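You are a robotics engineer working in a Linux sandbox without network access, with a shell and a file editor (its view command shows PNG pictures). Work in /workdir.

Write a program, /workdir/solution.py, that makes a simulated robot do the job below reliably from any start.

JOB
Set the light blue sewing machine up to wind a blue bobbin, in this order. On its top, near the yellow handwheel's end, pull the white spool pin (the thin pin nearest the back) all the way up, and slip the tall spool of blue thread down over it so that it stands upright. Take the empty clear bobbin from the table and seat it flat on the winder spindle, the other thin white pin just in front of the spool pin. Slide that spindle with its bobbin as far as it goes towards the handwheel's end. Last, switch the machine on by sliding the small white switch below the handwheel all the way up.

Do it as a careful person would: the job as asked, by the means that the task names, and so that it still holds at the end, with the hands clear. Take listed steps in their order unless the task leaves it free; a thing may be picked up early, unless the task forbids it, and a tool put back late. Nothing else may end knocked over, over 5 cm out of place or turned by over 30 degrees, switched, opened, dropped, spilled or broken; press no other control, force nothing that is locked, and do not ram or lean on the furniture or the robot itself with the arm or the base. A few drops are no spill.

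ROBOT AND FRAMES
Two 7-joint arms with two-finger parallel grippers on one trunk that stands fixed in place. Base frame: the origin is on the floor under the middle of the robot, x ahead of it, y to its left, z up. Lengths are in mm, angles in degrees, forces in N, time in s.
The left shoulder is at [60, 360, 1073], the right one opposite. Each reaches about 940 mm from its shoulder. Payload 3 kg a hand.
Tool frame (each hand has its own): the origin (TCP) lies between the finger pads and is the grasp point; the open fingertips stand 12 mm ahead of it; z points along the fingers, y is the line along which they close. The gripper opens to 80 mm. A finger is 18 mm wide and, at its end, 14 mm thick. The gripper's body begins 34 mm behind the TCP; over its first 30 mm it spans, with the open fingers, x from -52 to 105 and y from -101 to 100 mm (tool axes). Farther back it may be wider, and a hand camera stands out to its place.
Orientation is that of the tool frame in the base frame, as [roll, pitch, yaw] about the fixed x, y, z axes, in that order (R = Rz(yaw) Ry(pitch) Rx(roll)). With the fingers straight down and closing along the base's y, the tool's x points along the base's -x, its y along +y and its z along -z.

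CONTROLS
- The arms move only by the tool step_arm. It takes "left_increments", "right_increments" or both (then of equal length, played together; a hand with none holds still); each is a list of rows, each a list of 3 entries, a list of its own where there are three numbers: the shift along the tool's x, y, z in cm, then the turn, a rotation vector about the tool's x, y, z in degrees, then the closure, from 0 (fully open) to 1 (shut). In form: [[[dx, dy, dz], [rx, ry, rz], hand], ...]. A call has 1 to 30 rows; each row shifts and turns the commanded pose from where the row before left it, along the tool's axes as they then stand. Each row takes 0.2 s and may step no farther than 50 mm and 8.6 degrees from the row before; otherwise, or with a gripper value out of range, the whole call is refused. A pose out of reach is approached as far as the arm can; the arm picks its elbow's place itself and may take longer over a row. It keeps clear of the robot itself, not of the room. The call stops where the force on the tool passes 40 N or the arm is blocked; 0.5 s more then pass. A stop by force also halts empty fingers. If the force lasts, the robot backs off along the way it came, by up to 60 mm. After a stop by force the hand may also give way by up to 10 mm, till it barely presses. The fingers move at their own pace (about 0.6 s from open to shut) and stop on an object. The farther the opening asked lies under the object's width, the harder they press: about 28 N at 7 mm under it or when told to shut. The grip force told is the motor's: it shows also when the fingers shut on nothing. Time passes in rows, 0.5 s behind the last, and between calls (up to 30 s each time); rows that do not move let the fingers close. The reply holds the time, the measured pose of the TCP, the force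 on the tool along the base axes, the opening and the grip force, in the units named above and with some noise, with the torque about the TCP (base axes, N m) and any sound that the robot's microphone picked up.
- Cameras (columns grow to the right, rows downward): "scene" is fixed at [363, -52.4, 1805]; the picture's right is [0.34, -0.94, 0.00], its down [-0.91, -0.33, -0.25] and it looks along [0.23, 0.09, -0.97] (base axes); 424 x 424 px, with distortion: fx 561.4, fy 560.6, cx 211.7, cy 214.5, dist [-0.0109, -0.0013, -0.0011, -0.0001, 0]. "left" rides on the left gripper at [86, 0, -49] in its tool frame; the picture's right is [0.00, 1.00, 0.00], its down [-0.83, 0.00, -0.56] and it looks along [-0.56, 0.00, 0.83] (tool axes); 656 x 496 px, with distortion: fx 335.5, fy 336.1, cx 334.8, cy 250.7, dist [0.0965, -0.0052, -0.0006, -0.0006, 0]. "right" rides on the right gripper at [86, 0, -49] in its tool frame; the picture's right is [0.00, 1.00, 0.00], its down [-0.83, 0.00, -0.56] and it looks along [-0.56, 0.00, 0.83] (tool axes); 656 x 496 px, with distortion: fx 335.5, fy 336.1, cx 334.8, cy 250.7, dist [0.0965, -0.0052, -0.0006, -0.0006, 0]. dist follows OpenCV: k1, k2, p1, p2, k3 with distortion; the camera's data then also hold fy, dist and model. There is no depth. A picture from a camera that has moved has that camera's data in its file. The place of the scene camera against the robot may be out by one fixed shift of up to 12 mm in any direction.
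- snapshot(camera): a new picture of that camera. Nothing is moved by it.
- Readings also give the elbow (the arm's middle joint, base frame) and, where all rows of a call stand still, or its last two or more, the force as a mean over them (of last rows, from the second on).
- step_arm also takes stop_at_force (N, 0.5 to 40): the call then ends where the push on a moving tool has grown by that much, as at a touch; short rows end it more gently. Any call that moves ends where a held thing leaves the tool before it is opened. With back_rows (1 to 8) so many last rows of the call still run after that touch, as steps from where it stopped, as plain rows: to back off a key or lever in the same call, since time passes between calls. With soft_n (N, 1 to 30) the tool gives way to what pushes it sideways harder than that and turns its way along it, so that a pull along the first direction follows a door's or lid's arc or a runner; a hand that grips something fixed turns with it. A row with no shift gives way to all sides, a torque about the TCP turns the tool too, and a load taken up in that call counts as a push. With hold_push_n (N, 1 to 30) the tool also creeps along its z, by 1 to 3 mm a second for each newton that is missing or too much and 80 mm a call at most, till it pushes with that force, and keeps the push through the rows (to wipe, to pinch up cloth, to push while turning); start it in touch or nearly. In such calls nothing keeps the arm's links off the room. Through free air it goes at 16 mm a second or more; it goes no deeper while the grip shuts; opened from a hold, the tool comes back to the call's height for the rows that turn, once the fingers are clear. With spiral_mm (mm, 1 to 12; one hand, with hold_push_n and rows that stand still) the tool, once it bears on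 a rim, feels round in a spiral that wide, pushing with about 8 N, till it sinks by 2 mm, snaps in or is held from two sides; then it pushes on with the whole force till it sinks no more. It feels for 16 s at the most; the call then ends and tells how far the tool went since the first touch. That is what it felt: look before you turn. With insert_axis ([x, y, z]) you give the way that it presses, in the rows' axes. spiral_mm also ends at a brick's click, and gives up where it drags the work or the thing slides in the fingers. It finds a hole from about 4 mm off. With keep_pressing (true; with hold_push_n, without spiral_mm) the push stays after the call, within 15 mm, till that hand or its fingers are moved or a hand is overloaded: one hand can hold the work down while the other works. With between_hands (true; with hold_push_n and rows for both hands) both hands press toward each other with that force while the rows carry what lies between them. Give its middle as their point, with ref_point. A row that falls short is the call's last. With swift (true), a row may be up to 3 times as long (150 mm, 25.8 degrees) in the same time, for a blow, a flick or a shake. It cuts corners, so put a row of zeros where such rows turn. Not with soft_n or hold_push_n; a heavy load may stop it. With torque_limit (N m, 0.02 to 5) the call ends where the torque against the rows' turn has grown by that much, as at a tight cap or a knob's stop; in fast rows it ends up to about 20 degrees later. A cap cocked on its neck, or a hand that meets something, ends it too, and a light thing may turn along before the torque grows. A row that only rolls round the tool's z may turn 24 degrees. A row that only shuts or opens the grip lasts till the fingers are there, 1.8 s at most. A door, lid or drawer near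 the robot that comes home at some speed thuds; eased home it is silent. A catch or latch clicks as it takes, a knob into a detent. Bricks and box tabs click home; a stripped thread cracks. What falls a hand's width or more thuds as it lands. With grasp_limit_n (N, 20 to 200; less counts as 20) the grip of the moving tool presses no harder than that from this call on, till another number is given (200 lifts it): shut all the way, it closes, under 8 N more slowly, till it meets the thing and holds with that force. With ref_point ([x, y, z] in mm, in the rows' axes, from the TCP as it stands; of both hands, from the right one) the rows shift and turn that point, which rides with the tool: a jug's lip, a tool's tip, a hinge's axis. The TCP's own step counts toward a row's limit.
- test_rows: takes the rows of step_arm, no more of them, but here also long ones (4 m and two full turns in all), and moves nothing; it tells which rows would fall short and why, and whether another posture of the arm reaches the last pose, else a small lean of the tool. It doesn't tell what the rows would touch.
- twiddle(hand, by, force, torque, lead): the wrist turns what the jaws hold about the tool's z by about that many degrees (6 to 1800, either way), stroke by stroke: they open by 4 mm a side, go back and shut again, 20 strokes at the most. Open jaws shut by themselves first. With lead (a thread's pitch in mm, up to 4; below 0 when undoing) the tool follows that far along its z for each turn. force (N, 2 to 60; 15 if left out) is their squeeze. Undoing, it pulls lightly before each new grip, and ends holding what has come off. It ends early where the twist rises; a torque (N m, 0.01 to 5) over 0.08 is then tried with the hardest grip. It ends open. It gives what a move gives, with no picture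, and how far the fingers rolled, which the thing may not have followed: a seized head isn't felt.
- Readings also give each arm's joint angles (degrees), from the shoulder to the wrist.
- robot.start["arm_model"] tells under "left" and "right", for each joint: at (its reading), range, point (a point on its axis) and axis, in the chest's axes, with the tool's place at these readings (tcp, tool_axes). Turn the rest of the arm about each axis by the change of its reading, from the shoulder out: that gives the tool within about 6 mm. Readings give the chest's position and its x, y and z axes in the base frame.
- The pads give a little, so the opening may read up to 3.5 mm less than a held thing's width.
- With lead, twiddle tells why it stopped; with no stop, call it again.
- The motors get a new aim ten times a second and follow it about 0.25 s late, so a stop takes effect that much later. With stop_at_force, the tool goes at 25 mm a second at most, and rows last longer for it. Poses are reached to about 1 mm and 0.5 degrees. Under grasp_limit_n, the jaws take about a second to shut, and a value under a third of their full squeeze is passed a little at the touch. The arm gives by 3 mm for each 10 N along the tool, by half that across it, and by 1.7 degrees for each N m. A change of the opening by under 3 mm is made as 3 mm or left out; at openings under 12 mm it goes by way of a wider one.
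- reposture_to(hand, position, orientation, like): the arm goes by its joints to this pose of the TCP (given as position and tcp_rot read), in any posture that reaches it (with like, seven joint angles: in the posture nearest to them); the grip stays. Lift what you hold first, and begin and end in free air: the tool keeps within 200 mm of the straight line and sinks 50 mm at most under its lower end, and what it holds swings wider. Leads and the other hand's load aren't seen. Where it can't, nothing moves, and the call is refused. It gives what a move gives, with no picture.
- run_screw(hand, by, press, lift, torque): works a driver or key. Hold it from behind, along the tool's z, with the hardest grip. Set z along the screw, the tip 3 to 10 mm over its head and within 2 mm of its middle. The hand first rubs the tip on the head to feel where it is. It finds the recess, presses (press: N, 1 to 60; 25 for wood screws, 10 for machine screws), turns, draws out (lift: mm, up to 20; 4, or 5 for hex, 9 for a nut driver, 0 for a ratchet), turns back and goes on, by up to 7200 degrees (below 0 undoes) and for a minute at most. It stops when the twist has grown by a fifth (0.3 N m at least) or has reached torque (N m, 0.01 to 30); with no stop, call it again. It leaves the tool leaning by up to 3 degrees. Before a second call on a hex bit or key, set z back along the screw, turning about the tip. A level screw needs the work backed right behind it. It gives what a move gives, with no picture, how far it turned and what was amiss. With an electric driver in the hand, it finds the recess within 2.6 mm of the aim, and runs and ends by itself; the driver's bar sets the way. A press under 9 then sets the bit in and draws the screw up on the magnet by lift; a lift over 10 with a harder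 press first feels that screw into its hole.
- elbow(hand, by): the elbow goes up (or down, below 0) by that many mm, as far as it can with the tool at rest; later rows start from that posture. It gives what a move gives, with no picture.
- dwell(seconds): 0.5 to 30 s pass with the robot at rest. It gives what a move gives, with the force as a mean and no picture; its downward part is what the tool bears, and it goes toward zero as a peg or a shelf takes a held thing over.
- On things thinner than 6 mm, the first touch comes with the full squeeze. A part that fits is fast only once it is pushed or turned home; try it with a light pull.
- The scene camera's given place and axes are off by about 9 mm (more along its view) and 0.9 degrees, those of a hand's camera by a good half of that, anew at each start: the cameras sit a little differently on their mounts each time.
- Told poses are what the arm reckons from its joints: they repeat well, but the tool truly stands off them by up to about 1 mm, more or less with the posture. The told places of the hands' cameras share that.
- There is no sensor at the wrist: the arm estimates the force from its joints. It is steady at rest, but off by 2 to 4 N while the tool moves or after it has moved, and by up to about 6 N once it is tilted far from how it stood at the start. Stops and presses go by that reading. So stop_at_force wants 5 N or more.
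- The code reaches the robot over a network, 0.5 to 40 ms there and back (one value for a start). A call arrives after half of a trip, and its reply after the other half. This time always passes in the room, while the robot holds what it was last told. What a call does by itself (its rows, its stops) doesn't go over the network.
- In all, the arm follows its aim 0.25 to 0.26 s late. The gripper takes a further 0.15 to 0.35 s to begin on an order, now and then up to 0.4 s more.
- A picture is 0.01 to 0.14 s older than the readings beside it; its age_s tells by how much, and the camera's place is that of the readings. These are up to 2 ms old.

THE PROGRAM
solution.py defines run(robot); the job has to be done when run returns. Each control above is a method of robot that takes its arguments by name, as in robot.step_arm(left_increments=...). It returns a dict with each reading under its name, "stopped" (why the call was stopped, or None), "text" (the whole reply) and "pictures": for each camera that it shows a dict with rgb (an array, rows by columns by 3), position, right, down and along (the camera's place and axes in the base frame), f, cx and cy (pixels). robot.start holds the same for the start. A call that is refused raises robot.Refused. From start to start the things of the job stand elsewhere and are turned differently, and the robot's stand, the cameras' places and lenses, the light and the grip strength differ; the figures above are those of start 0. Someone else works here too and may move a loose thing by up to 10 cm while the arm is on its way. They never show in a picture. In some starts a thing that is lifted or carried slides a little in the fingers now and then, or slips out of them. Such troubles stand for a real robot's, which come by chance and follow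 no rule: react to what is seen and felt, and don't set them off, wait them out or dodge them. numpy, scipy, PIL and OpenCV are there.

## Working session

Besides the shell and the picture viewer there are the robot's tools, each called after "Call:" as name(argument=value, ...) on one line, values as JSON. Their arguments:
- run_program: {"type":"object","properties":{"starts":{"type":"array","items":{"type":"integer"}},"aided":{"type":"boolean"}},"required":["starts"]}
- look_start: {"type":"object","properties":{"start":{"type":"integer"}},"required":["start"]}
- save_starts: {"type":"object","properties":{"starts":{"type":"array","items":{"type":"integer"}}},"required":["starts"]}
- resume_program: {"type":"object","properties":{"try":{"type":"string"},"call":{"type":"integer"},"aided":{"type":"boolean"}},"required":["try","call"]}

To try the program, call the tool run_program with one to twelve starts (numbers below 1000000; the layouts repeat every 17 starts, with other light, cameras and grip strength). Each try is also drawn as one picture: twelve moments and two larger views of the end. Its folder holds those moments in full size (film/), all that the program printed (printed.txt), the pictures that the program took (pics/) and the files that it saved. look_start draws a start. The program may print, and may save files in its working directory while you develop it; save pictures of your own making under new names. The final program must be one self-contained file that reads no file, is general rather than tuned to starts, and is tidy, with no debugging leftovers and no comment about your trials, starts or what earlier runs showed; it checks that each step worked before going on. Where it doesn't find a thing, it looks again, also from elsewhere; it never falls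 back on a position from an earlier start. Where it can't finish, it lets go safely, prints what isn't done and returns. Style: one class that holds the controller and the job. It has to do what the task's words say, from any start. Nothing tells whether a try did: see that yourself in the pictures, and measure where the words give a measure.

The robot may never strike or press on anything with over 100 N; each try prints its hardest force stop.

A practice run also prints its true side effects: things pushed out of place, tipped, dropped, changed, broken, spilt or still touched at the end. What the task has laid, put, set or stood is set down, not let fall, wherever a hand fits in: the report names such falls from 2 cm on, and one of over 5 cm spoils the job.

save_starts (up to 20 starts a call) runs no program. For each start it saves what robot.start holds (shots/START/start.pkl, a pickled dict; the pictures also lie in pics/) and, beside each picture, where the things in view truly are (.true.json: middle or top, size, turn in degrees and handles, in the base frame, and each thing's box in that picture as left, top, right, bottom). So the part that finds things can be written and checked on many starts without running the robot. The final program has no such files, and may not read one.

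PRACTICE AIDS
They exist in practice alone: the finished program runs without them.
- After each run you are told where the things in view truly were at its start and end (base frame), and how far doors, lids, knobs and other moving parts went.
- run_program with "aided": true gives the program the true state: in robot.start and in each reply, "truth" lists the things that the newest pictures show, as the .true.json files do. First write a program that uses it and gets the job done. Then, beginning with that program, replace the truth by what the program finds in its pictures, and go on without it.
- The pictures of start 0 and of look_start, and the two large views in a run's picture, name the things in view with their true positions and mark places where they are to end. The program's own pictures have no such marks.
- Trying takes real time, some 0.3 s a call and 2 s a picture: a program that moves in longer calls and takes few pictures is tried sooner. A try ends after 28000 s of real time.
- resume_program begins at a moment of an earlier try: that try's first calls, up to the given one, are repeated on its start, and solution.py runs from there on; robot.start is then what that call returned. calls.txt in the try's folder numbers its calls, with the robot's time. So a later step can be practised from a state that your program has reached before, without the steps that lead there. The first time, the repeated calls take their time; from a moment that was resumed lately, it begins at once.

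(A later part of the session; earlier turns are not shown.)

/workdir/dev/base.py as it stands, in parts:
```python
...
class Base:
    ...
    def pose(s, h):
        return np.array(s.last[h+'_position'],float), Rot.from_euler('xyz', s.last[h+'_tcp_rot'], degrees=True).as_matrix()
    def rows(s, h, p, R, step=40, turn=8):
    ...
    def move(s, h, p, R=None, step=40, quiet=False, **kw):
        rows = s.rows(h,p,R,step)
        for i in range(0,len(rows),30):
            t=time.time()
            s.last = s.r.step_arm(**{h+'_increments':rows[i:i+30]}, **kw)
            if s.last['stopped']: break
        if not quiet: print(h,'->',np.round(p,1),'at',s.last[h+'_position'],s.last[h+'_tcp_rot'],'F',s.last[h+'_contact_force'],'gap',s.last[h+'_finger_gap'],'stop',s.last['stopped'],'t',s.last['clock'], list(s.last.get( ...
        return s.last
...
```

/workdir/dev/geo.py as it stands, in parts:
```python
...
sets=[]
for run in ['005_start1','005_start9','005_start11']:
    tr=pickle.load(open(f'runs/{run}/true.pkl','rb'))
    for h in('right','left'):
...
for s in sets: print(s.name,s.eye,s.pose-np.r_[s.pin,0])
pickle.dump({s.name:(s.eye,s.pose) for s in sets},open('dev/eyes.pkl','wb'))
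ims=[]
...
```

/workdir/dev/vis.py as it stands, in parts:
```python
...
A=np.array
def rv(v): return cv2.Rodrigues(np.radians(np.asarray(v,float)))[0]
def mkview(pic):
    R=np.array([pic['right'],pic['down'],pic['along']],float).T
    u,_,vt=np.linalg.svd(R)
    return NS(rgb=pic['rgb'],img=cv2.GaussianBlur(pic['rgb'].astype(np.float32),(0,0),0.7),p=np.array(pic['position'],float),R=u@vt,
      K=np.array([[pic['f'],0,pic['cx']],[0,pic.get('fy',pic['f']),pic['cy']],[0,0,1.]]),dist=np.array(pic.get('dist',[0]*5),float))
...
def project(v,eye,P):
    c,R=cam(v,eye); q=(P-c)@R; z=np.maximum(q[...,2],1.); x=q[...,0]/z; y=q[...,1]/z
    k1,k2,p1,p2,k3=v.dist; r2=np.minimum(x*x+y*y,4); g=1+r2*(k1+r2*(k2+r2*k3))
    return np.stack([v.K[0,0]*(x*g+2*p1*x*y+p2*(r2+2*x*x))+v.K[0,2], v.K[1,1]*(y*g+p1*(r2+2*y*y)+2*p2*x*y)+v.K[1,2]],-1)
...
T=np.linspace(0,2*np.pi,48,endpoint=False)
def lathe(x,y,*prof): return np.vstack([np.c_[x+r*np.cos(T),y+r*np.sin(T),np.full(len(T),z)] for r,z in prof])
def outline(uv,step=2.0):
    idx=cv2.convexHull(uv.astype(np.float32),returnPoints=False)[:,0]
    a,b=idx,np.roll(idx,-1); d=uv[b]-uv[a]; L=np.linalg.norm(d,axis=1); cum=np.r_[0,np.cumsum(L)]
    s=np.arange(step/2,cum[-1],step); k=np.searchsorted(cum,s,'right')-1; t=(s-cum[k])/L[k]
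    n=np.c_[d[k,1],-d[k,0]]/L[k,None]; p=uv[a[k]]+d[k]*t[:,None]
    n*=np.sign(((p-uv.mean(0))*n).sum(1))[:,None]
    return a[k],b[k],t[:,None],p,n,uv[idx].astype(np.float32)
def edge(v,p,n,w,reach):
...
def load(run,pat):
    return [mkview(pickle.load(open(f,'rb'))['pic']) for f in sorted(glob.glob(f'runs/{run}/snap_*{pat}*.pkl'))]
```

View /workdir/dev/a.png

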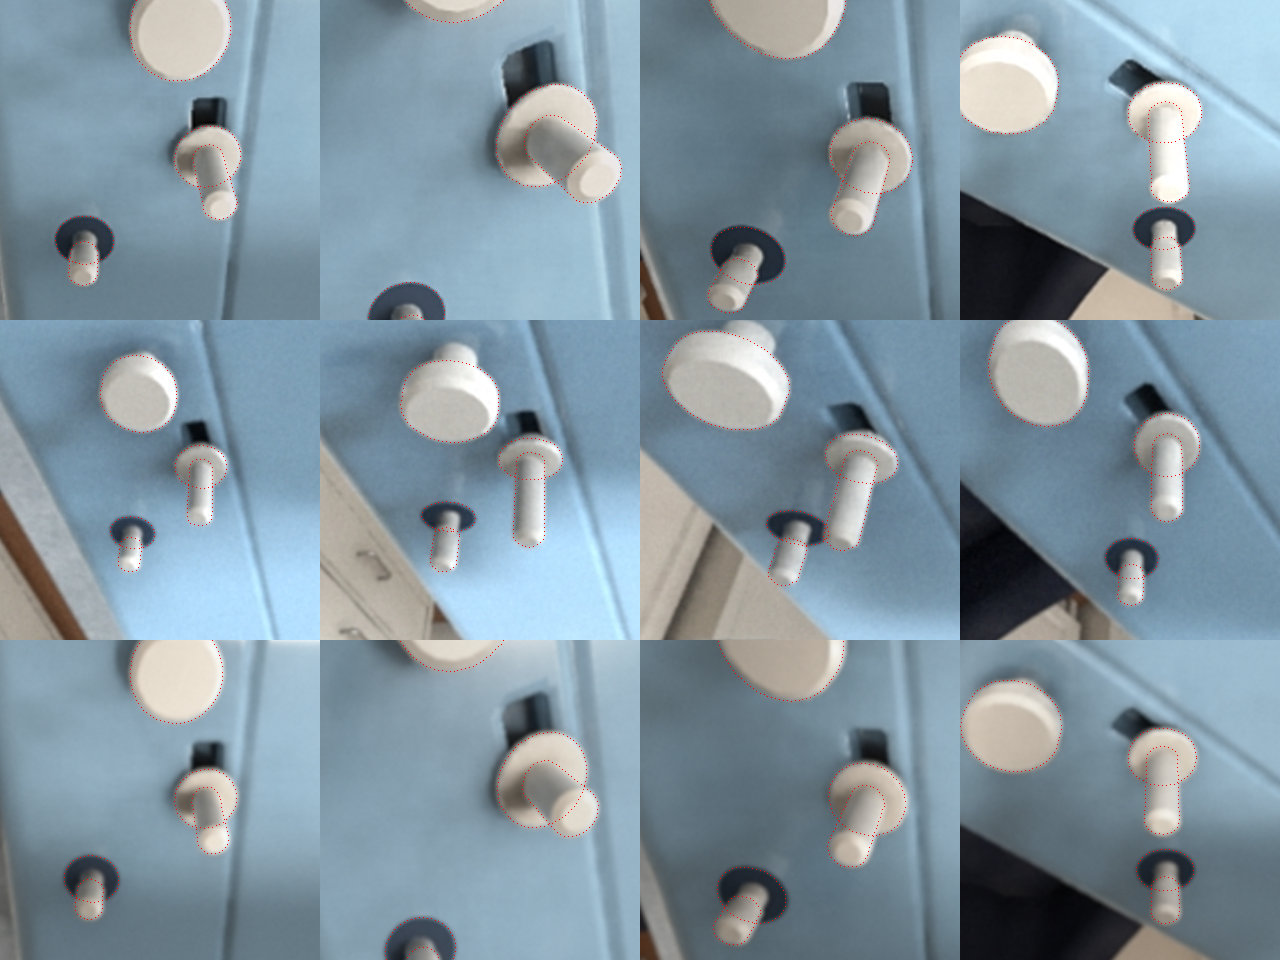

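```bash
cd /workdir; cat > dev/geo2.py <<'EOF'
from vis import *
import sys
W=(-1,0,1); D=(.33,.33,.33)
S0=dict(cr=5.9,hr=2.7,h0=4.6,h1=12.5,sx=-20,sy=23,fr=5.95,f0=2.6,f1=3.6,sr=2.7,s1=21,tx=-45,ty=16,tr=7.45,t0=6.7,t1=12.5,ch=1.2,ch2=.8,
        a=9,zt=12,zr=-6,b=8.3,a2=-9,b2=8.3)
def parts(S):
    S=NS(**S); c=S.ch; e=S.ch2
    return [(lathe(0,0,(S.cr,0.1)),D),(lathe(0,0,(S.hr,S.h0),(S.hr,S.h1-e),(S.hr-e,S.h1)),W),
     (lathe(S.sx,S.sy,(S.fr,S.f0),(S.fr,S.f1)),W),(lathe(S.sx,S.sy,(S.sr,S.f1),(S.sr,S.s1-e),(S.sr-e,S.s1)),W),
     (lathe(S.tx,S.ty,(S.tr-c,S.t0),(S.tr,S.t0+c),(S.tr,S.t1-c),(S.tr-c,S.t1)),W),
     (lathe(S.tx,S.ty,(3.4,0),(3.4,S.t0)),0),(lathe(0,0,(2.2,0),(2.2,S.h0)),0),(lathe(S.sx,S.sy,(4.5,0),(4.5,S.f0)),0),
     (A([[x,y,0] for x in(-30,-20) for y in(20,26)],float),0)]
def pads(S,gap):
    S=NS(**S); P=[];O=[]; h=gap/2
    for s in(-1,1):
        for a,b,o,n in (([S.a,h+3,S.zt],[S.a,h+7.5,S.zt],[0,0,1],6),([S.a,h+S.b,S.zt-1.5],[S.a,h+S.b2,S.zr+1.5],[0,1,0],14),([S.a2,h+3,S.zr],[S.a2,h+7,S.zr],[-1,0,0],4)):
            f=A([1,s,1]); a,b=A(a)*f,A(b)*f; p=a+np.linspace(0,1,n)[:,None]*(b-a); P.append(np.stack([p,p+(b-a)/10,p+A(o)*f],1))
    return np.vstack(P)
MR=A([[0,-.8272,-.5620],[1,0,0],[0,-.5620,.8272]])
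E=pickle.load(open('dev/eyes.pkl','rb')); sets=[]
for run in ['005_start1','005_start9','005_start11']:
    tr=pickle.load(open(f'runs/{run}/true.pkl','rb')); d=tr['start']
    for h in('right','left'):
        p=d['pictures'][h]; R=Rot.from_euler('xyz',d[h+'_tcp_rot'],degrees=True).as_matrix()
        s=NS(name=run+h,views=load(run,h+'_top'),pin=tr['pin'],mp=R.T@(p['position']-A(d[h+'_position'])))
        s.eye,s.pose=E[s.name]; s.eye=s.eye.copy(); s.pose=s.pose.copy()
        s.eye[:3]+=s.views[0].R.T@(s.pin-s.pose[:3]); s.pose[:3]=s.pin
        s.fv=[]
        for v,g in ([(v,80) for v in s.views[:3]]+[(s.views[5],20)]+[(v,0) for v in load(run,'right_sw')[:1]] if h=='right' else [(v,80) for v in load(run,'left_table')[1:]+load(run,'left_bob')]):
            f=NS(**vars(v)); f.p=s.mp; f.R=MR; f.gap=g; s.fv.append(f)
        for v in s.views: v.slack=np.zeros(6)
        sets.append(s)
keys=list(S0); S=dict(S0)
def world(P,pose): return P@rv([0,0,pose[3]]).T+pose[:3]
nv=sum(len(s.views) for s in sets)
for reach in(9,7,5,4,3,2,2,1.5):
    M=[]; F=[]; PP=parts(S); vi=0
    for si,s in enumerate(sets):
        for f in s.fv:
            uv=project(f,s.eye,pads(S,f.gap)); t=uv[:,1]-uv[:,0]; n=np.c_[t[:,1],-t[:,0]]/np.linalg.norm(t,axis=1)[:,None]; n*=np.sign((n*(uv[:,2]-uv[:,0])).sum(1))[:,None]
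            off,g=edge(f,uv[:,0],n,D,reach); ok=(g>4)&(uv[:,0,1]<490); F.append((si,f,ok,(uv[:,0]+n*off[:,None])[ok],n[ok])); f.dbg=uv[:,0]
        for v in s.views:
            ey=s.eye+v.slack
            O=[outline(project(v,ey,world(p,s.pose))) for p,w in PP]
            for j,(pts,w) in enumerate(PP):
                if w==0: continue
                a,b,t,p,n,_=O[j]
                ok=A([all(cv2.pointPolygonTest(O[k][5],(float(x),float(y)),True)<-2 for k in range(len(PP)) if k!=j) for x,y in p])&(p[:,0]>5)&(p[:,1]>5)&(p[:,0]<650)&(p[:,1]<490)
                off,g=edge(v,p,n,w,min(reach,4)); ok&=g>3
                M.append((si,vi,v,j,a[ok],b[ok],t[ok],(p+n*off[:,None])[ok],n[ok]))
            vi+=1
    nk=len(keys)
    def res(x,split=False):
        Sx=dict(zip(keys,x[:nk])); PP=parts(Sx); X=x[nk:nk+60].reshape(-1,10); SL=x[nk+60:].reshape(-1,3); r=[]; r2=[]
        for si,vi,v,j,a,b,t,q,n in M:
            P=PP[j][0]; r.append(((project(v,X[si,:6]+np.r_[SL[vi],0,0,0],world(P[a]*(1-t)+P[b]*t,X[si,6:]))-q)*n).sum(1))
        for si,f,ok,q,n in F: r2.append(((project(f,X[si,:6],pads(Sx,f.gap)[ok,0])-q)*n).sum(1))
        if split: return np.concatenate(r),np.concatenate(r2)
        pri=np.concatenate([(X[:,3:6]/.5).ravel(),X[:,9]/.3,(X[:,6:9]-A([s.pin for s in sets])).ravel()/.5,SL.ravel()/.15,(x[:nk]-A([S0[k] for k in keys]))*.3])
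        return np.concatenate(r+r2+[pri]),len(pri)
    x=np.r_[[S[k] for k in keys],np.concatenate([np.r_[s.eye,s.pose] for s in sets]),np.concatenate([v.slack[:3] for s in sets for v in s.views])]
    for it in range(2):
        r,npri=res(x); J=np.stack([(res(x+np.eye(len(x))[i]*1e-3)[0]-r)/1e-3 for i in range(len(x))],1); w=1/(1+(r/(0.3*reach))**2); w[-npri:]=1
        x=x-np.linalg.solve(J.T@(J*w[:,None]),J.T@(w*r))
    S=dict(zip(keys,x[:nk])); SL=iter(x[nk+60:].reshape(-1,3))
    for s,X in zip(sets,x[nk:nk+60].reshape(-1,10)):
        s.eye,s.pose=X[:6],X[6:]
        for v in s.views: v.slack=np.r_[next(SL),0,0,0]
    print(reach,[np.median(np.abs(r)) for r in res(x,True)])
print({k:round(float(v),2) for k,v in S.items()})
for s in sets: print(s.name,s.eye,s.pose-np.r_[s.pin,0],'slack',np.abs([v.slack[:3] for v in s.views]).max(0))
pickle.dump({s.name:(s.eye,s.pose) for s in sets},open('dev/eyes2.pkl','wb'))
ims=[]
for s in sets[:2]+sets[2:4]:
  for v in (s.fv[0],s.fv[1],s.fv[-1],s.fv[-2]):
    c=v.dbg[24:].mean(0); k=3; M_=A([[k,0,160-k*c[0]],[0,k,160-k*c[1]]]); im=cv2.warpAffine(v.rgb[:,:,::-1].copy(),M_,(320,320),flags=cv2.INTER_CUBIC)
    for x,y in np.round((v.dbg-c)*k+160).astype(int): cv2.circle(im,(x,y),1,(0,0,255),-1)
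    ims.append(im)
cv2.imwrite('dev/a.png',np.vstack([np.hstack(ims[i:i+4]) for i in range(0,12,4)]))
EOF
time python3 dev/geo2.py
```

```text
9 [np.float64(0.16488854504483913), np.float64(0.2689391093627074)]
7 [np.float64(0.15834698958581903), np.float64(0.16681436510271697)]
5 [np.float64(0.15912830077516937), np.float64(0.16408960172696269)]
4 [np.float64(0.15584196827711788), np.float64(0.16295689823360682)]
3 [np.float64(0.15588641625048671), np.float64(0.16199976885536854)]
2 [np.float64(0.15547318205218574), np.float64(0.16386853895104203)]
2 [np.float64(0.15694817182815335), np.float64(0.16558939038873827)]
1.5 [np.float64(0.16134376425162505), np.float64(0.16591577866835375)]
{'cr': 5.87, 'hr': 2.7, 'h0': 4.61, 'h1': 12.3, 'sx': -19.94, 'sy': 23.06, 'fr': 5.97, 'f0': 2.83, 'f1': 3.4, 'sr': 2.7, 's1': 20.87, 'tx': -44.93, 'ty': 16.12, 'tr': 7.47, 't0': 6.77, 't1': 12.58, 'ch': 1.19, 'ch2': 0.97, 'a': 8.57, 'zt': 9.85, 'zr': -6.54, 'b': 9.18, 'a2': -6.23, 'b2': 9.23}
005_start1right [-4.65 -2.4   3.77 -0.25  0.25  0.49] [ 0.39 -0.03  0.05 -0.11] slack [0.65 0.41 0.24]
005_start1left [  4.01   8.48 -12.54   0.02  -0.13  -0.15] [-0.11 -0.72  0.68 -0.03] slack [0.44 0.3  0.1 ]
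005_start9right [ 0.75  4.32 -3.51 -0.16  0.47 -0.37] [ 0.29 -0.23 -0.31  0.4 ] slack [0.4  0.5  0.14]
005_start9left [-0.91 -0.4  15.57  0.23 -0.06  0.48] [0.38 0.01 0.87 0.03] slack [0.13 0.33 0.11]
005_start11right [ 0.62 -0.99 -3.27 -0.27  0.08  0.4 ] [ 0.57 -0.61 -0.48 -0.08] slack [0.44 0.31 0.15]
005_start11left [-4.69 -0.22  3.84  0.12 -0.48 -0.02] [ 0.3  -0.23  0.45 -0.19] slack [0.38 0.21 0.17]
real	0m41.443s
user	0m43.005s
sys	0m0.231s
```

View /workdir/dev/a.png

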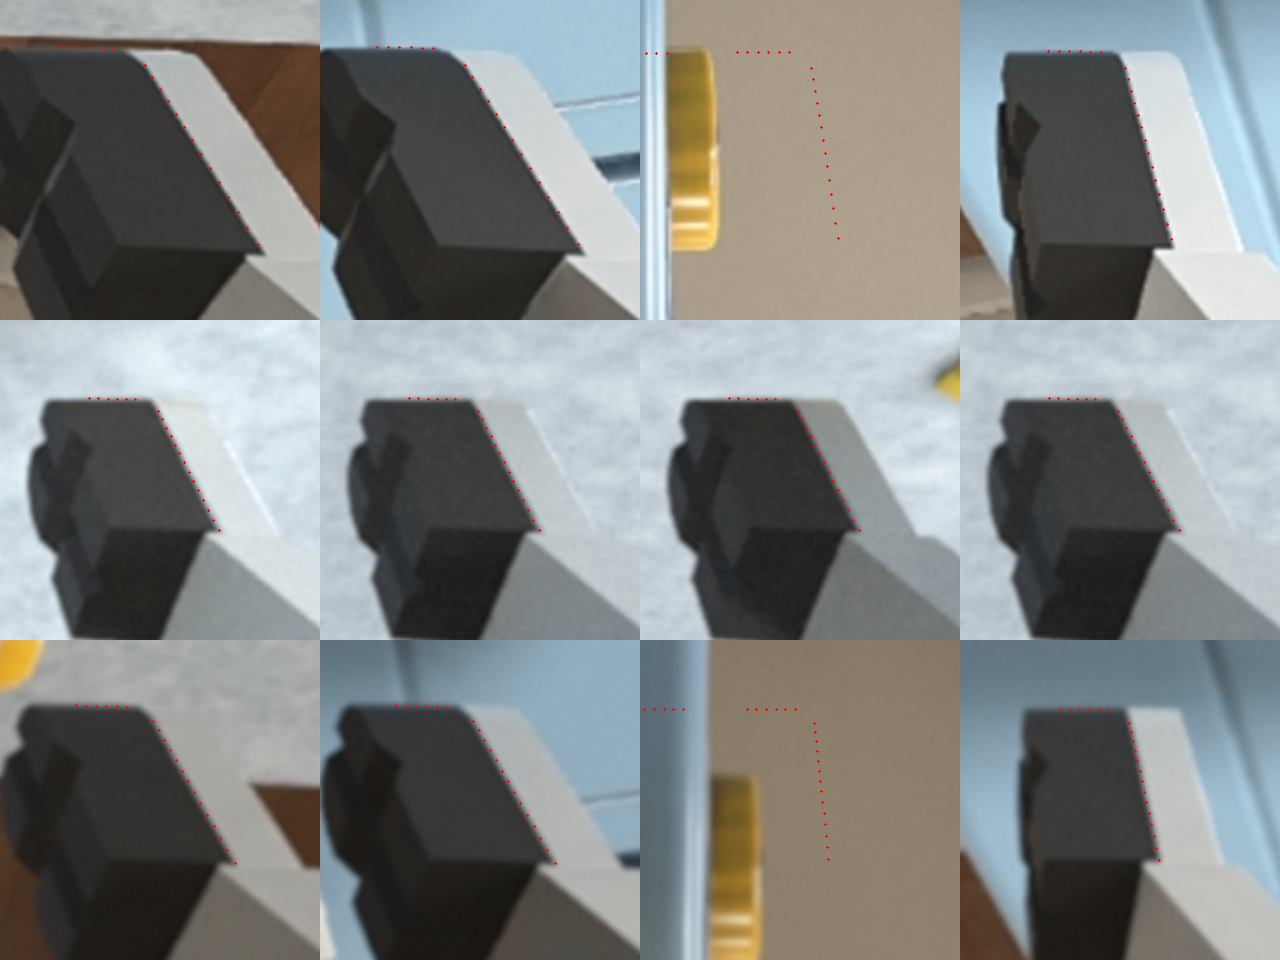

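```bash
cd /workdir; cat > dev/geo3.py <<'EOF'
from vis import *
E=pickle.load(open('dev/eyes2.pkl','rb'))
def box(x0,x1,y0,y1,z0,z1): return A([[x,y,z] for x in(x0,x1) for y in(y0,y1) for z in(z0,z1)],float)
def shapefit(items,parts,S0,reaches,nloc):
    """items: (view, eye, origin, group); each group has its own small offset"""
    keys=list(S0); ng=max(i[3] for i in items)+1; x=np.r_[[S0[k] for k in keys],np.zeros(3*ng)].astype(float); nk=len(keys); x0=x.copy()
    for reach in reaches:
        M=[]; PP=parts(NS(**dict(zip(keys,x))))
        for v,eye,o,g in items:
            O=[outline(project(v,eye,p+o+x[nk+3*g:nk+3*g+3])) for p,w,h in PP]; v.dbg=[]
            for j,(pts,w,hid) in enumerate(PP):
                a,b,t,p,n,_=O[j]
                ok=A([all(cv2.pointPolygonTest(O[k][5],(float(u),float(y)),True)<-1.5 for k in hid) for u,y in p])&(p[:,0]>5)&(p[:,1]>5)&(p[:,0]<650)&(p[:,1]<490)
                off,gr=edge(v,p,n,w,reach); v.dbg.append(p[ok]); ok&=gr>2
                M.append((v,eye,o,g,j,a[ok],b[ok],t[ok],(p+n*off[:,None])[ok],n[ok]))
        def res(x):
            PP=parts(NS(**dict(zip(keys,x))))
            return np.concatenate([((project(v,eye,PP[j][0][a]*(1-t)+PP[j][0][b]*t+o+x[nk+3*g:nk+3*g+3])-q)*n).sum(1) for v,eye,o,g,j,a,b,t,q,n in M]+[(x-x0)[:nk]*.2,x[nk:]/nloc])
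        for it in range(2):
            r=res(x); J=np.stack([(res(x+np.eye(len(x))[i]*1e-3)-r)/1e-3 for i in range(len(x))],1); w=1/(1+(r/(0.3*reach))**2); w[-len(x):]=1
            x=x-np.linalg.solve(J.T@(J*w[:,None]),J.T@(w*r))
    print({k:round(float(v),2) for k,v in zip(keys,x)},np.median(np.abs(r)),'\n',x[nk:].reshape(-1,3).tolist() if 0 else np.round(x[nk:],1))
def tile(v,k=3):
    c=np.vstack(v.dbg).mean(0); im=cv2.warpAffine(v.rgb[:,:,::-1].copy(),A([[k,0,160-k*c[0]],[0,k,160-k*c[1]]]),(320,320),flags=cv2.INTER_CUBIC)
    for x,y in np.round((np.vstack(v.dbg)-c)*k+160).astype(int): cv2.circle(im,(x,y),0,(0,0,255),-1)
    return im
runs=['005_start1','005_start9','005_start11']; TR={r:pickle.load(open(f'runs/{r}/true.pkl','rb')) for r in runs}
D=(.33,.33,.33); B=(-.33,-.33,-.33); ims=[]
it=[(v,E[r+'right'][0],TR[r]['pin'],g) for g,r in enumerate(runs) for v in load(r,'right_sw')]
shapefit(it,lambda S:[(box(S.k0,S.p,S.y-S.kw,S.y+S.kw,S.z0,S.z1),B,[]),(box(S.p,S.p+.01,S.y-S.pw,S.y+S.pw,S.p0,S.p1),D,[0])],dict(k0=-66,p=-60,y=58,kw=4.5,z0=-138,z1=-128,pw=6.5,p0=-140,p1=-117),(6,5,4,3,2,2),.5)
ims+=[tile(it[i][0]) for i in(0,1,2,5)]
it=[(v,E[r+'left'][0],TR[r]['spool']-[0,0,22],g) for g,r in enumerate(runs) for v in load(r,'left_spool')+load(r,'left_table')[2:]]
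shapefit(it,lambda S:[(lathe(0,0,(S.r,S.h-S.t),(S.r,S.h)),None,[]),(lathe(0,0,(S.lr,S.h)),(-.5,-.5,1),[]),(lathe(0,0,(S.hr,S.h)),D,[]),(lathe(0,0,(S.tr,S.t),(S.tr,S.h-S.t)),(.5,.5,0),[0]),(lathe(0,0,(S.r,0),(S.r,S.t)),None,[0,3])],dict(r=13,h=44,t=2,lr=11.5,hr=4,tr=12),(5,4,3,2,1.5,1.5),.5)
ims+=[tile(it[i][0],2.5) for i in(0,1,2,4)]
it=[(v,E[r+'left'][0],TR[r]['bob']-[0,0,6],g) for g,r in enumerate(runs) for v in load(r,'left_bob')+load(r,'left_table')[1:]]
shapefit(it,lambda S:[(lathe(0,0,(S.r,S.h-1),(S.r,S.h)),B,[]),(lathe(0,0,(S.r,0),(S.r,1)),B,[]),(lathe(0,0,(S.hr,S.h)),None,[])],dict(r=10.2,h=11.7,hr=3.1),(4,3,2,1.5,1.5),.5)
ims+=[tile(it[i][0],4) for i in(0,3,6,2)]
cv2.imwrite('dev/a.png',np.vstack([np.hstack(ims[i:i+4]) for i in range(0,12,4)]))
T2=np.c_[np.zeros(48),np.cos(T),np.sin(T)]
it=[(v,E[r+h][0],TR[r]['pin'],g) for g,r in enumerate(runs) for h in('left','right') for v in load(r,h+'_top')[1:2]+load(r,h+'_top')[3:5]]
shapefit(it,lambda S:[(np.vstack([T2*S.r+[x,30,-46] for x in(S.a,S.b)]),(-1,0,1),[])],dict(r=32,a=-80,b=-62),(9,7,5,3,2),.3)
EOF
time python3 dev/geo3.py
```

```text
{'k0': -63.55, 'p': -57.22, 'y': 57.23, 'kw': 4.97, 'z0': -138.38, 'z1': -128.3, 'pw': 7.99, 'p0': -142.43, 'p1': -114.4} 0.2756742899297701 
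 [-0.9 -0.  -0.2 -0.2  0.5 -0.1  1.2 -0.5  0.4]
{'r': 12.89, 'h': 43.63, 't': 2.67, 'lr': 11.01, 'hr': 3.99, 'tr': 11.99} 0.2904355793359201 
 [-0.  -0.8  1.4  0.5  0.2  1.1  0.1 -0.2  0.6]
{'r': 9.9, 'h': 11.12, 'hr': 2.89} 0.48277875361720823 
 [-0.3 -0.7 -0.2  0.2 -0.4  1.5  1.2 -0.3  0.7]
{'r': 27.87, 'a': -78.75, 'b': -59.26} 0.6262915680178326 
 [-0.8 -0.2  0.9  0.5 -0.5  0.2  0.3 -0.5 -0.6]
real	0m2.202s
user	0m1.997s
sys	0m0.272s
```

View /workdir/dev/a.png

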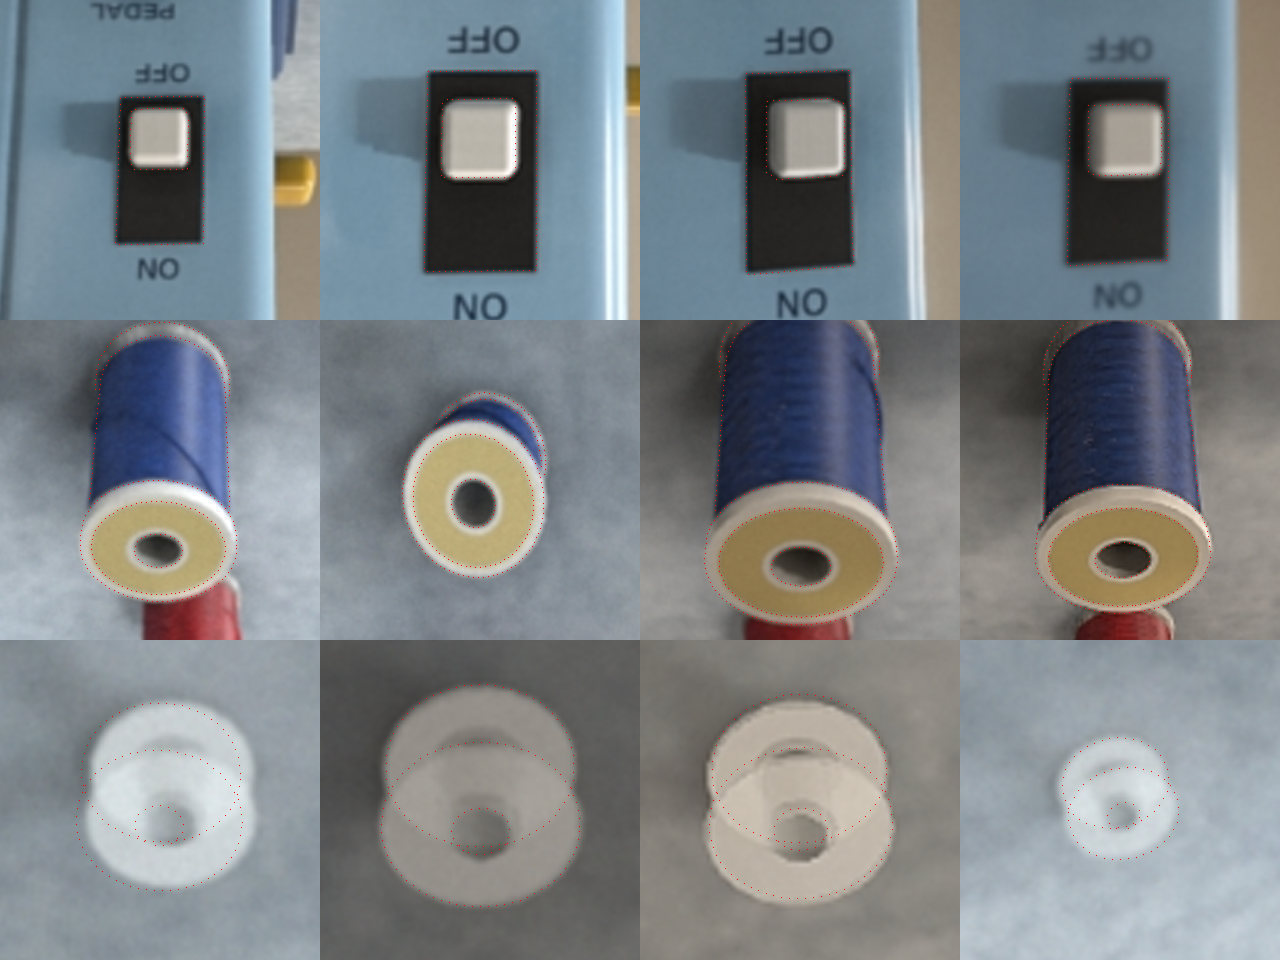

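```bash
cd /workdir; cat > dev/p1_vision.py <<'EOF'
"""Sets a sewing machine up to wind a blue bobbin.

Every thing is found by laying a model of its outline over a hand camera's picture.
The right hand works the machine's controls, the left hand brings the spool and the bobbin.
Lengths are in mm, angles in degrees, forces in N.
"""
from collections import namedtuple
from itertools import product
from types import SimpleNamespace

import cv2
import numpy as np
from scipy.spatial.transform import Rotation

UP = np.array([0.0, 0.0, 1.0])

# The machine's frame: origin at the spool pin's foot, x away from the handwheel, y to the front.
MACHINE_HEIGHT = 236.0
MACHINE_CORNERS = np.array([[-80.0, -50.0], [215.0, 95.0]])
PIN_TOP, PIN_TRAVEL = 12.3, 32.0
SPINDLE = np.array([-20.0, 23.0, 0.0])
SPINDLE_SEAT, SPINDLE_TOP, WINDER_TRAVEL = 3.7, 20.9, 6.0
STOPPER = np.array([-45.0, 16.1, 0.0])
SWITCH = np.array([-57.2, 57.3, -133.3])
SWITCH_TRAVEL = 10.0
SPOOL_RADIUS, SPOOL_HEIGHT = 13.0, 44.0
BOBBIN_RADIUS, BOBBIN_HEIGHT = 10.15, 11.6

# The arm and its hand.
FINGER_TIP, FINGER_HALF_WIDTH, FULL_GAP = 12.0, 9.0, 80.0
WRIST_BEHIND, WRIST_ASIDE, EASY_STRETCH = 207.0, 88.0, 697.0

# An ink is the mix of red, green and blue that rises across an outline, from inside to outside.
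DARK = (0.33, 0.33, 0.33)
BRIGHT = (-0.33, -0.33, -0.33)
WHITE_ON_BLUE = (-1.0, 0.0, 1.0)
CLEAR = (-0.6, 0.0, -0.4)
LABEL = (-0.5, -0.5, 1.0)
THREAD = (0.6, 0.6, -0.4)
ANY = (0.0, 0.0, 0.0)

# A convex piece of a model. One with no ink isn't looked for; a solid one hides those listed later.
Part = namedtuple("Part", "points ink solid", defaults=(None, True))
Outline = namedtuple("Outline", "index first second share pixels normals")


# ---------------------------------------------------------------- geometry

def turn(rotation_vector):
    return cv2.Rodrigues(np.radians(np.asarray(rotation_vector, float)))[0]


def tool_axes(heading, tilt=0.0):
    """Fingers down and leaning towards the heading, with the camera behind them."""
    return turn(heading * UP) @ turn([0, 180 - tilt, 0])


def bearing(vector):
    return np.degrees(np.arctan2(vector[1], vector[0]))


def lathe(foot, *profile):
    """Points of a body turned about the upright through foot, from (radius, height) pairs."""
    angles = np.linspace(0, 2 * np.pi, 40, endpoint=False)
    ring = np.c_[np.cos(angles), np.sin(angles), np.zeros_like(angles)]
    return np.vstack([foot + radius * ring + height * UP for radius, height in profile])


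def box(xs, ys, zs):
    return np.array(list(product(xs, ys, zs)), float)


def placed(parts, origin, axes=np.eye(3)):
    return [part._replace(points=part.points @ axes.T + origin) for part in parts]


# ---------------------------------------------------------------- models

def finger_parts(gap):
    """The side of the fingertips that faces the camera, in the tool frame."""
    parts = []
    for side in (-1, 1):
        inner, pad, seam, outer = side * (gap / 2 + np.array([-1.0, 2.6, 9.2, 13.8]))
        parts += [Part(box([8.6], [inner, pad], [-8, 12])),
                  Part(box([8.6], [inner, outer], [-9, -5.8])),
                  Part(box([8.6], [seam + side * 3.5, outer + side], [-9, 12])),
                  Part(box([8.6], [inner, seam], [-6.5, 9.85]), DARK, False),
                  Part(box([8.6], [seam, outer], [-6.5, 9.85]), ANY, False)]
    return parts


def finger_covers(gap):
    """What the fingers hide of the picture, in the tool frame."""
    covers = []
    for side in (-1, 1):
        covers.append(box([-9, 9], side * (gap / 2 + np.array([1.8, 14])), [-7, 10.3]))
        covers.append(np.vstack([box([-9, 9], side * (gap / 2 + np.array([9, 16])), [-6]),
                                 box([-11, 11], side * (gap / 2 + np.array([16, 27])), [-34])]))
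    return covers


def stopper_parts():
    return [Part(lathe(STOPPER, (6.3, 6.8), (7.47, 8), (7.47, 11.4), (6.3, 12.6)), WHITE_ON_BLUE),
            Part(lathe(STOPPER, (3.4, 0), (3.4, 6.8)))]


def spindle_parts(slide=0.0):
    foot = SPINDLE - [slide, 0, 0]
    return [Part(lathe(foot, (2.7, 3.4), (2.7, SPINDLE_TOP - 1), (1.7, SPINDLE_TOP)), WHITE_ON_BLUE),
            Part(lathe(foot, (5.97, 2.8), (5.97, 3.4)), WHITE_ON_BLUE)]


def pin_parts(lift=0.0):
    top = PIN_TOP + lift
    return [Part(lathe(0, (2.7, top - 7.7), (2.7, top - 1), (1.7, top)), WHITE_ON_BLUE),
            Part(lathe(0, (2.25, 0), (2.25, top - 7.7)), WHITE_ON_BLUE),
            Part(lathe(0, (5.87, 0.1)), DARK)]


def switch_parts(travel=0.0):
    knob = box([-6.4, 0], [-5, 5], [travel - 5, travel + 5])
    plate = box([0], [-8, 8], [-9.1, 18.9])
    return [Part(knob + SWITCH, BRIGHT), Part(plate + SWITCH, DARK)]


def spool_parts():
    """A spool about its middle, with the end that is seen at +z."""
    end, neck = SPOOL_HEIGHT / 2, SPOOL_HEIGHT / 2 - 2.6
    return [Part(lathe(0, (4, end)), DARK, False),
            Part(lathe(0, (11, end)), LABEL, False),
            Part(lathe(0, (12.95, neck), (12.95, end - 0.2)), ANY),
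            Part(lathe(0, (12, -neck), (12, neck)), THREAD),
            Part(lathe(0, (12.95, 0.2 - end), (12.95, -neck)), ANY)]


def bobbin_parts():
    """A bobbin about its middle: two flanges that can be seen through."""
    end = BOBBIN_HEIGHT / 2
    return [Part(lathe(0, (BOBBIN_RADIUS, end - 0.9), (BOBBIN_RADIUS, end)), CLEAR, False),
            Part(lathe(0, (BOBBIN_RADIUS, -end), (BOBBIN_RADIUS, 0.9 - end)), CLEAR, False)]


def hand_points(gap):
    """The underside of the hand, in the tool frame."""
    across = np.arange(-102, 103, 12)
    fingers = np.outer([-1, 1], gap / 2 + np.array([0, 7, 14])).ravel()
    return np.vstack([box([-9, 0, 9], fingers, [FINGER_TIP]),
                      box([-11, 11], [-gap / 2 - 26, gap / 2 + 26], [-22]),
                      box([-23, 0, 23], across, [-34]), box([-32, 32], across, [-70]),
                      box([-52, -38], [-17, 0, 17], [-36]),
                      box([72, 90], [-17, 0, 17], [-45]), box([107], [-17, 0, 17], [-58]),
                      lathe(0, (55, -120), (60, -200))])


# ---------------------------------------------------------------- pictures

def make_view(picture):
    axes = np.array([picture["right"], picture["down"], picture["along"]], float).T
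    left, _, right = np.linalg.svd(axes)
    lens = np.array([[picture["f"], 0, picture["cx"]],
                     [0, picture.get("fy", picture["f"]), picture["cy"]], [0, 0, 1]], float)
    return SimpleNamespace(eye=np.array(picture["position"], float), axes=left @ right, lens=lens,
                           dist=np.array(picture.get("dist", np.zeros(5)), float),
                           rgb=cv2.GaussianBlur(np.asarray(picture["rgb"], np.float32), (0, 0), 0.7),
                           fields={}, covers=[])


def project(view, points):
    local = (points - view.eye) @ view.axes
    x, y = (local[..., k] / np.maximum(local[..., 2], 1) for k in (0, 1))
    k1, k2, p1, p2, k3 = view.dist
    r2 = np.minimum(x * x + y * y, 4)
    gain = 1 + r2 * (k1 + r2 * (k2 + r2 * k3))
    bent = np.stack([x * gain + 2 * p1 * x * y + p2 * (r2 + 2 * x * x),
                     y * gain + 2 * p2 * x * y + p1 * (r2 + 2 * y * y)], -1)
    return bent * np.diag(view.lens)[:2] + view.lens[:2, 2]


def onto_plane(view, pixel, point, normal=UP):
    """Where the ray through a pixel meets a plane."""
    flat = cv2.undistortPointsIter(np.array(pixel, float).reshape(1, 1, 2), view.lens, view.dist,
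                                   None, None, (cv2.TERM_CRITERIA_COUNT, 20, 0))
    ray = view.axes @ np.append(flat.ravel(), 1)
    return view.eye + ray * ((point - view.eye) @ normal) / (ray @ normal)


def in_picture(view, pixels, margin=4):
    size = np.array(view.rgb.shape[1::-1])
    return np.all((pixels > margin) & (pixels < size - margin), -1)


def sample(image, pixels):
    grid = np.asarray(pixels, np.float32).reshape(-1, pixels.shape[-2], 2)
    values = cv2.remap(image, grid, None, cv2.INTER_CUBIC, borderMode=cv2.BORDER_REPLICATE)
    return values.reshape(*pixels.shape[:-1], -1)


def hull_of(pixels):
    """Corner indices and outward side normals of the convex hull."""
    corners = cv2.convexHull(pixels.astype(np.float32), returnPoints=False)[:, 0]
    sides = pixels[np.roll(corners, -1)] - pixels[corners]
    lengths = np.maximum(np.linalg.norm(sides, axis=1), 1e-9)
    return corners, lengths, np.c_[sides[:, 1], -sides[:, 0]] / lengths[:, None]


def outlines(view, parts):
    """Points every two pixels along the visible outline of each inked part."""
    covers, found = [], []
    for index, part in enumerate([Part(points) for points in view.covers] + parts, -len(view.covers)):
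        uv = project(view, part.points)
        corners, lengths, normals = hull_of(uv)
        if part.ink:
            ends = np.cumsum(lengths)
            steps = np.arange(1, ends[-1], max(2, ends[-1] / 300))
            side = np.searchsorted(ends, steps)
            share = (1 - (ends[side] - steps) / lengths[side])[:, None]
            first, second = corners[side], np.roll(corners, -1)[side]
            pixels = uv[first] + share * (uv[second] - uv[first])
            seen = in_picture(view, pixels)
            for cover_normals, offsets in covers:
                seen &= (pixels @ cover_normals.T - offsets).max(1) > 1.5
            if seen.any():
                found.append(Outline(index, *(a[seen] for a in (first, second, share, pixels, normals[side]))))
        if part.solid:
            covers.append((normals, (uv[corners] * normals).sum(1)))
    return found


def direction_field(view, ink):
    """Direction of the picture's edges, of length near 1 at any clear edge (doubled angles for ANY)."""
    if ink not in view.fields:
        smooth = cv2.GaussianBlur(view.rgb, (0, 0), 1.0)
        gx, gy = (cv2.Sobel(smooth, cv2.CV_32F, *order, scale=1 / 8) for order in ((1, 0), (0, 1)))
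        if ink == ANY:
            field = np.dstack([(gx * gx - gy * gy).mean(2), (2 * gx * gy).mean(2)])
            field /= ((gx * gx + gy * gy).mean(2) + 6)[..., None]
        else:
            field = np.dstack([gx @ np.float32(ink), gy @ np.float32(ink)])
            field /= np.linalg.norm(field, axis=2, keepdims=True) + 1.5
        view.fields[ink] = field
    return view.fields[ink]


def agreement(view, parts, radius=0):
    """How well the outline suits the picture (1 at best), for each shift of up to radius pixels."""
    size = 2 * radius + 1
    total, count = np.zeros((size, size), np.float32), 0
    for line in outlines(view, parts):
        ink, (nx, ny) = parts[line.index].ink, line.normals.T
        wanted = np.c_[nx * nx - ny * ny, 2 * nx * ny] if ink == ANY else line.normals
        spots = np.round(line.pixels).astype(int)
        low, high = spots.min(0), spots.max(0) + 1
        stencil = np.zeros((*(high - low)[::-1], 2), np.float32)
        np.add.at(stencil, tuple((spots - low).T[::-1]), wanted)
        field = cv2.copyMakeBorder(direction_field(view, ink), *[radius] * 4, cv2.BORDER_CONSTANT)
        window = field[low[1]:high[1] + 2 * radius, low[0]:high[0] + 2 * radius]
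        total += cv2.matchTemplate(window, stencil, cv2.TM_CCORR)
        count += len(spots)
    return total / max(count, 25)


def score(view, parts):
    return float(agreement(view, parts)[0, 0])


def best_shift(view, parts, anchor, within, normal=UP):
    """Score and length of the shift along a plane that lays the parts best on the picture."""
    radius = int(np.ceil(within * view.lens[0, 0] / max((anchor - view.eye) @ view.axes[:, 2], 50)))
    _, value, _, spot = cv2.minMaxLoc(agreement(view, parts, radius))
    return value, onto_plane(view, project(view, anchor) + spot - radius, anchor, normal) - anchor


def candidates(view, parts, centre, extent, most, tile=30):
    """The likeliest places of the parts' origin on the level square round centre, best first."""
    found = []
    for offset in box(*[np.arange(-extent, extent + 1, tile)] * 2, [0]):
        spot = centre + offset
        anchor = spot + parts[0].points.mean(0)
        if in_picture(view, project(view, anchor), 0):
            value, shift = best_shift(view, placed(parts, spot), anchor, 0.65 * tile)
            found.append((value, spot + shift))
    places = []
    for _, spot in sorted(found, key=lambda item: -item[0]):
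        if len(places) < most and all(np.linalg.norm(spot - other) > 8 for other in places):
            places.append(spot)
    return places


def edge_offsets(view, line, ink, reach):
    """Distance along each normal to the strongest edge within reach, and whether there is one."""
    steps = np.arange(-reach - 1, reach + 1.1, 0.5)
    rays = line.pixels[:, None] + line.normals[:, None] * steps[:, None]
    along = line.normals[:, None, ::-1] * [1, -1]
    profile = sum(sample(view.rgb, rays + k * along) for k in (-1, 0, 1)) / 3
    slope = profile[:, 2:] - profile[:, :-2]
    slope = np.sqrt((slope ** 2).mean(2)) if ink == ANY else slope @ ink
    before, middle, after, steps = slope[:, :-2], slope[:, 1:-1], slope[:, 2:], steps[2:-2]
    peaks = np.where((middle >= before) & (middle > after), middle, 0)
    best = np.arange(len(peaks)), np.argmax(peaks * np.exp(-0.5 * (steps / reach) ** 2), 1)
    bend = np.minimum(before[best] - 2 * middle[best] + after[best], -1e-6)
    return steps[best[1]] + 0.25 * (before[best] - after[best]) / bend, peaks[best] > 2


def fit(view, model, guess, spread, reaches=(5, 3, 2, 1.5)):
    """The parameters near the guess that put the model's outline on the edges, and their score."""
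    guess, spread = np.array(guess, float), np.array(spread, float)
    values = guess.copy()
    for reach in reaches:
        parts = model(values)
        lines = outlines(view, parts)
        if not lines:
            return guess, 0.0
        edges = [edge_offsets(view, line, parts[line.index].ink, reach) for line in lines]
        offsets, valid = (np.concatenate(column) for column in zip(*edges))

        def advance(trial):
            moved, shifts = model(trial), []
            for line in lines:
                uv = project(view, moved[line.index].points)
                pixels = uv[line.first] + line.share * (uv[line.second] - uv[line.first])
                shifts.append(((pixels - line.pixels) * line.normals).sum(1))
            return np.concatenate(shifts)

        slopes = np.stack([advance(values + 0.01 * unit) / 0.01 for unit in np.eye(len(values))], 1)
        step = np.zeros_like(values)
        for width in (1.0, 0.5, 0.3, 0.3):
            weights = valid / (1 + ((offsets - slopes @ step) / (width * reach)) ** 2)
            step = np.linalg.solve(slopes.T @ (slopes * weights[:, None]) + np.diag(spread ** -2),
                                   slopes.T @ (weights * offsets) + (guess - values) / spread ** 2)
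        values += step
    return values, score(view, model(values))
EOF
cat > dev/t_cal.py <<'EOF'
exec(open('dev/p1_vision.py').read())
import pickle, glob, time
np.set_printoptions(precision=2,suppress=True,linewidth=200)
def draw(v,parts,c=None,k=3,S=320):
    L=outlines(v,parts); P=np.vstack([l.pixels for l in L]) if L else np.zeros((1,2))
    if c is None: c=P.mean(0)
    im=cv2.warpAffine(np.clip(v.rgb[:,:,::-1],0,255).astype(np.uint8),np.array([[k,0,S/2-k*c[0]],[0,k,S/2-k*c[1]]]),(S,S),flags=cv2.INTER_CUBIC)
    for x,y in np.round((P-c)*k+S/2).astype(int): cv2.circle(im,(int(x),int(y)),0,(0,0,255),-1)
    return im
def calib(view,tcp,R,gap):
    parts=finger_parts(gap)
    along=view.axes[:,2]
    best=max((best_shift(view,placed(parts,tcp+d*along,R),tcp+d*along,18,along)+(d,) for d in range(-26,27,2)),key=lambda t:t[0])
    g=np.r_[R.T@(best[1]+best[2]*along),0,0,0]
    model=lambda x:placed(parts,tcp+R@x[:3],R@turn(x[3:]))
    x,s=fit(view,model,g,[3,3,3,.3,.3,.5])
    return x,s,best[0],model(x)
if __name__=='__main__':
  ims=[]
  for s in range(17):
    d=pickle.load(open(f'shots/{s}/start.pkl','rb')); o=[s]
    for h in('left','right'):
        v=make_view(d['pictures'][h]); R=Rotation.from_euler('xyz',d[h+'_tcp_rot'],degrees=True).as_matrix(); t=time.time()
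        x,sc,s0,parts=calib(v,np.array(d[h+'_position']),R,d[h+'_finger_gap']); o+=[x,round(sc,2),round(s0,2)]
        if s in(1,5,9,12,13,15): ims+=[draw(v,parts[:5],k=2,S=220),draw(v,parts[5:],k=2,S=220)]
    print(*o,round(time.time()-t,2))
  cv2.imwrite('dev/a.png',np.vstack([np.hstack(ims[i:i+6]) for i in range(0,24,6)]))
  for run in ['005_start1','005_start9','005_start11']:
    d=pickle.load(open(f'runs/{run}/true.pkl','rb'))['start']
    for h in('left','right'):
        v0=make_view(d['pictures'][h]); R=Rotation.from_euler('xyz',d[h+'_tcp_rot'],degrees=True).as_matrix(); X=[]
        for f in sorted(glob.glob(f'runs/{run}/snap*{h}*.pkl'))[:6]:
            v=make_view(pickle.load(open(f,'rb'))['pic']); v.eye,v.axes=v0.eye,v0.axes
            x,sc,_,_=calib(v,np.array(d[h+'_position']),R,80); X.append(np.r_[x,sc])
        print(run,h,np.median(X,0),np.std(X,0))
EOF
python3 dev/t_cal.py
```

```text
0 [-1.92 -0.04 -1.57 -0.01 -0.17  0.22] 0.83 0.85 [-2.4   1.32  6.55  0.01 -0.08  0.16] 0.93 0.89 0.43
1 [-0.04 -3.95 15.08 -0.05 -0.09  0.19] 0.88 0.8 [ 0.23  4.69 -4.31  0.34 -0.02  0.03] 0.91 0.86 0.42
2 [ 3.71  1.93 -2.7   0.04 -0.07  0.31] 0.86 0.83 [-4.62 -4.21  5.6  -0.14 -0.01  0.49] 0.91 0.87 0.43
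3 [ 3.49 -3.76 -2.86 -0.1  -0.32  0.14] 0.9 0.86 [-5.37 -1.25  5.37  0.05  0.01  0.17] 0.92 0.93 0.41
4 [ 0.45 -2.71  0.96  0.03 -0.14  0.39] 0.84 0.83 [-4.03 -0.6  -1.57  0.26 -0.   -0.44] 0.93 0.85 0.39
5 [11.53  4.06 -4.55  0.23 -0.14 -0.05] 0.85 0.72 [-2.66  2.5  -0.35 -0.03 -0.02  0.46] 0.91 0.87 0.42
6 [-1.29  0.99  3.18  0.13  0.04 -0.11] 0.86 0.83 [ 1.38 -1.26 -2.31  0.5   0.   -0.52] 0.93 0.83 0.44
7 [ 4.23  0.81 -6.35 -0.14 -0.19  0.58] 0.88 0.85 [ 6.34  4.4  -6.58  0.32 -0.13  0.07] 0.92 0.72 0.42
8 [-4.68 -2.7   0.06  0.03 -0.07  0.11] 0.85 0.87 [ 4.19  3.94 -8.07 -0.24 -0.15  0.67] 0.92 0.81 0.4
9 [  8.24   1.71 -13.67   0.24  -0.31   0.01] 0.88 0.88 [ 1.78 -1.75  5.53  0.09 -0.04  0.25] 0.91 0.87 0.39
10 [-2.67 -1.67  7.68  0.32 -0.03 -0.22] 0.85 0.8 [12.33 -1.13 -1.61  0.18 -0.13 -0.04] 0.93 0.79 0.4
11 [ 1.88  5.17 -2.97  0.06 -0.04 -0.45] 0.91 0.88 [-2.43 -0.48  2.44  0.25 -0.05 -0.09] 0.89 0.87 0.42
12 [ 3.58 -5.1  -5.74 -0.12 -0.07  0.84] 0.86 0.79 [ 6.07 -3.41 -3.02 -0.24 -0.27  0.16] 0.91 0.85 0.43
13 [-2.73  2.95 -1.7  -0.15 -0.19  0.57] 0.86 0.82 [-1.15 -0.31 -0.8   0.18 -0.11 -0.19] 0.95 0.94 0.43
14 [-0.    2.61  1.35 -0.09 -0.08  0.47] 0.86 0.81 [-3.79  0.99 10.27  0.27  0.03 -0.15] 0.9 0.86 0.4
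15 [-3.61 -0.73 12.3  -0.07 -0.08  0.33] 0.89 0.84 [ 4.8  -0.21  0.14  0.47 -0.04 -0.44] 0.93 0.82 0.43
16 [-1.33  4.45 -3.81  0.45 -0.14 -0.1 ] 0.85 0.8 [ 3.74 -6.33 -2.21  0.15 -0.04  0.68] 0.78 0.79 0.4
005_start1 left [-0.02 -3.94 15.06 -0.03 -0.09  0.2   0.88] [0.03 0.04 0.05 0.04 0.05 0.05 0.02]
005_start1 right [ 0.23  4.59 -4.14  0.42 -0.03 -0.17  0.9 ] [0.03 0.05 0.12 0.04 0.01 0.1  0.04]
005_start9 left [  8.19   1.63 -13.49   0.33  -0.36  -0.18   0.93] [0.02 0.04 0.08 0.06 0.08 0.08 0.02]
005_start9 right [ 1.71 -1.74  5.56  0.08 -0.06  0.26  0.88] [0.02 0.04 0.09 0.03 0.01 0.11 0.04]
005_start11 left [ 1.88  5.5  -3.56 -0.11 -0.09  0.32  0.92] [0.04 0.05 0.04 0.06 0.08 0.07 0.01]
005_start11 right [-2.5  -0.55  2.56  0.27 -0.06 -0.27  0.88] [0.02 0.04 0.12 0.03 0.02 0.1  0.04]
```

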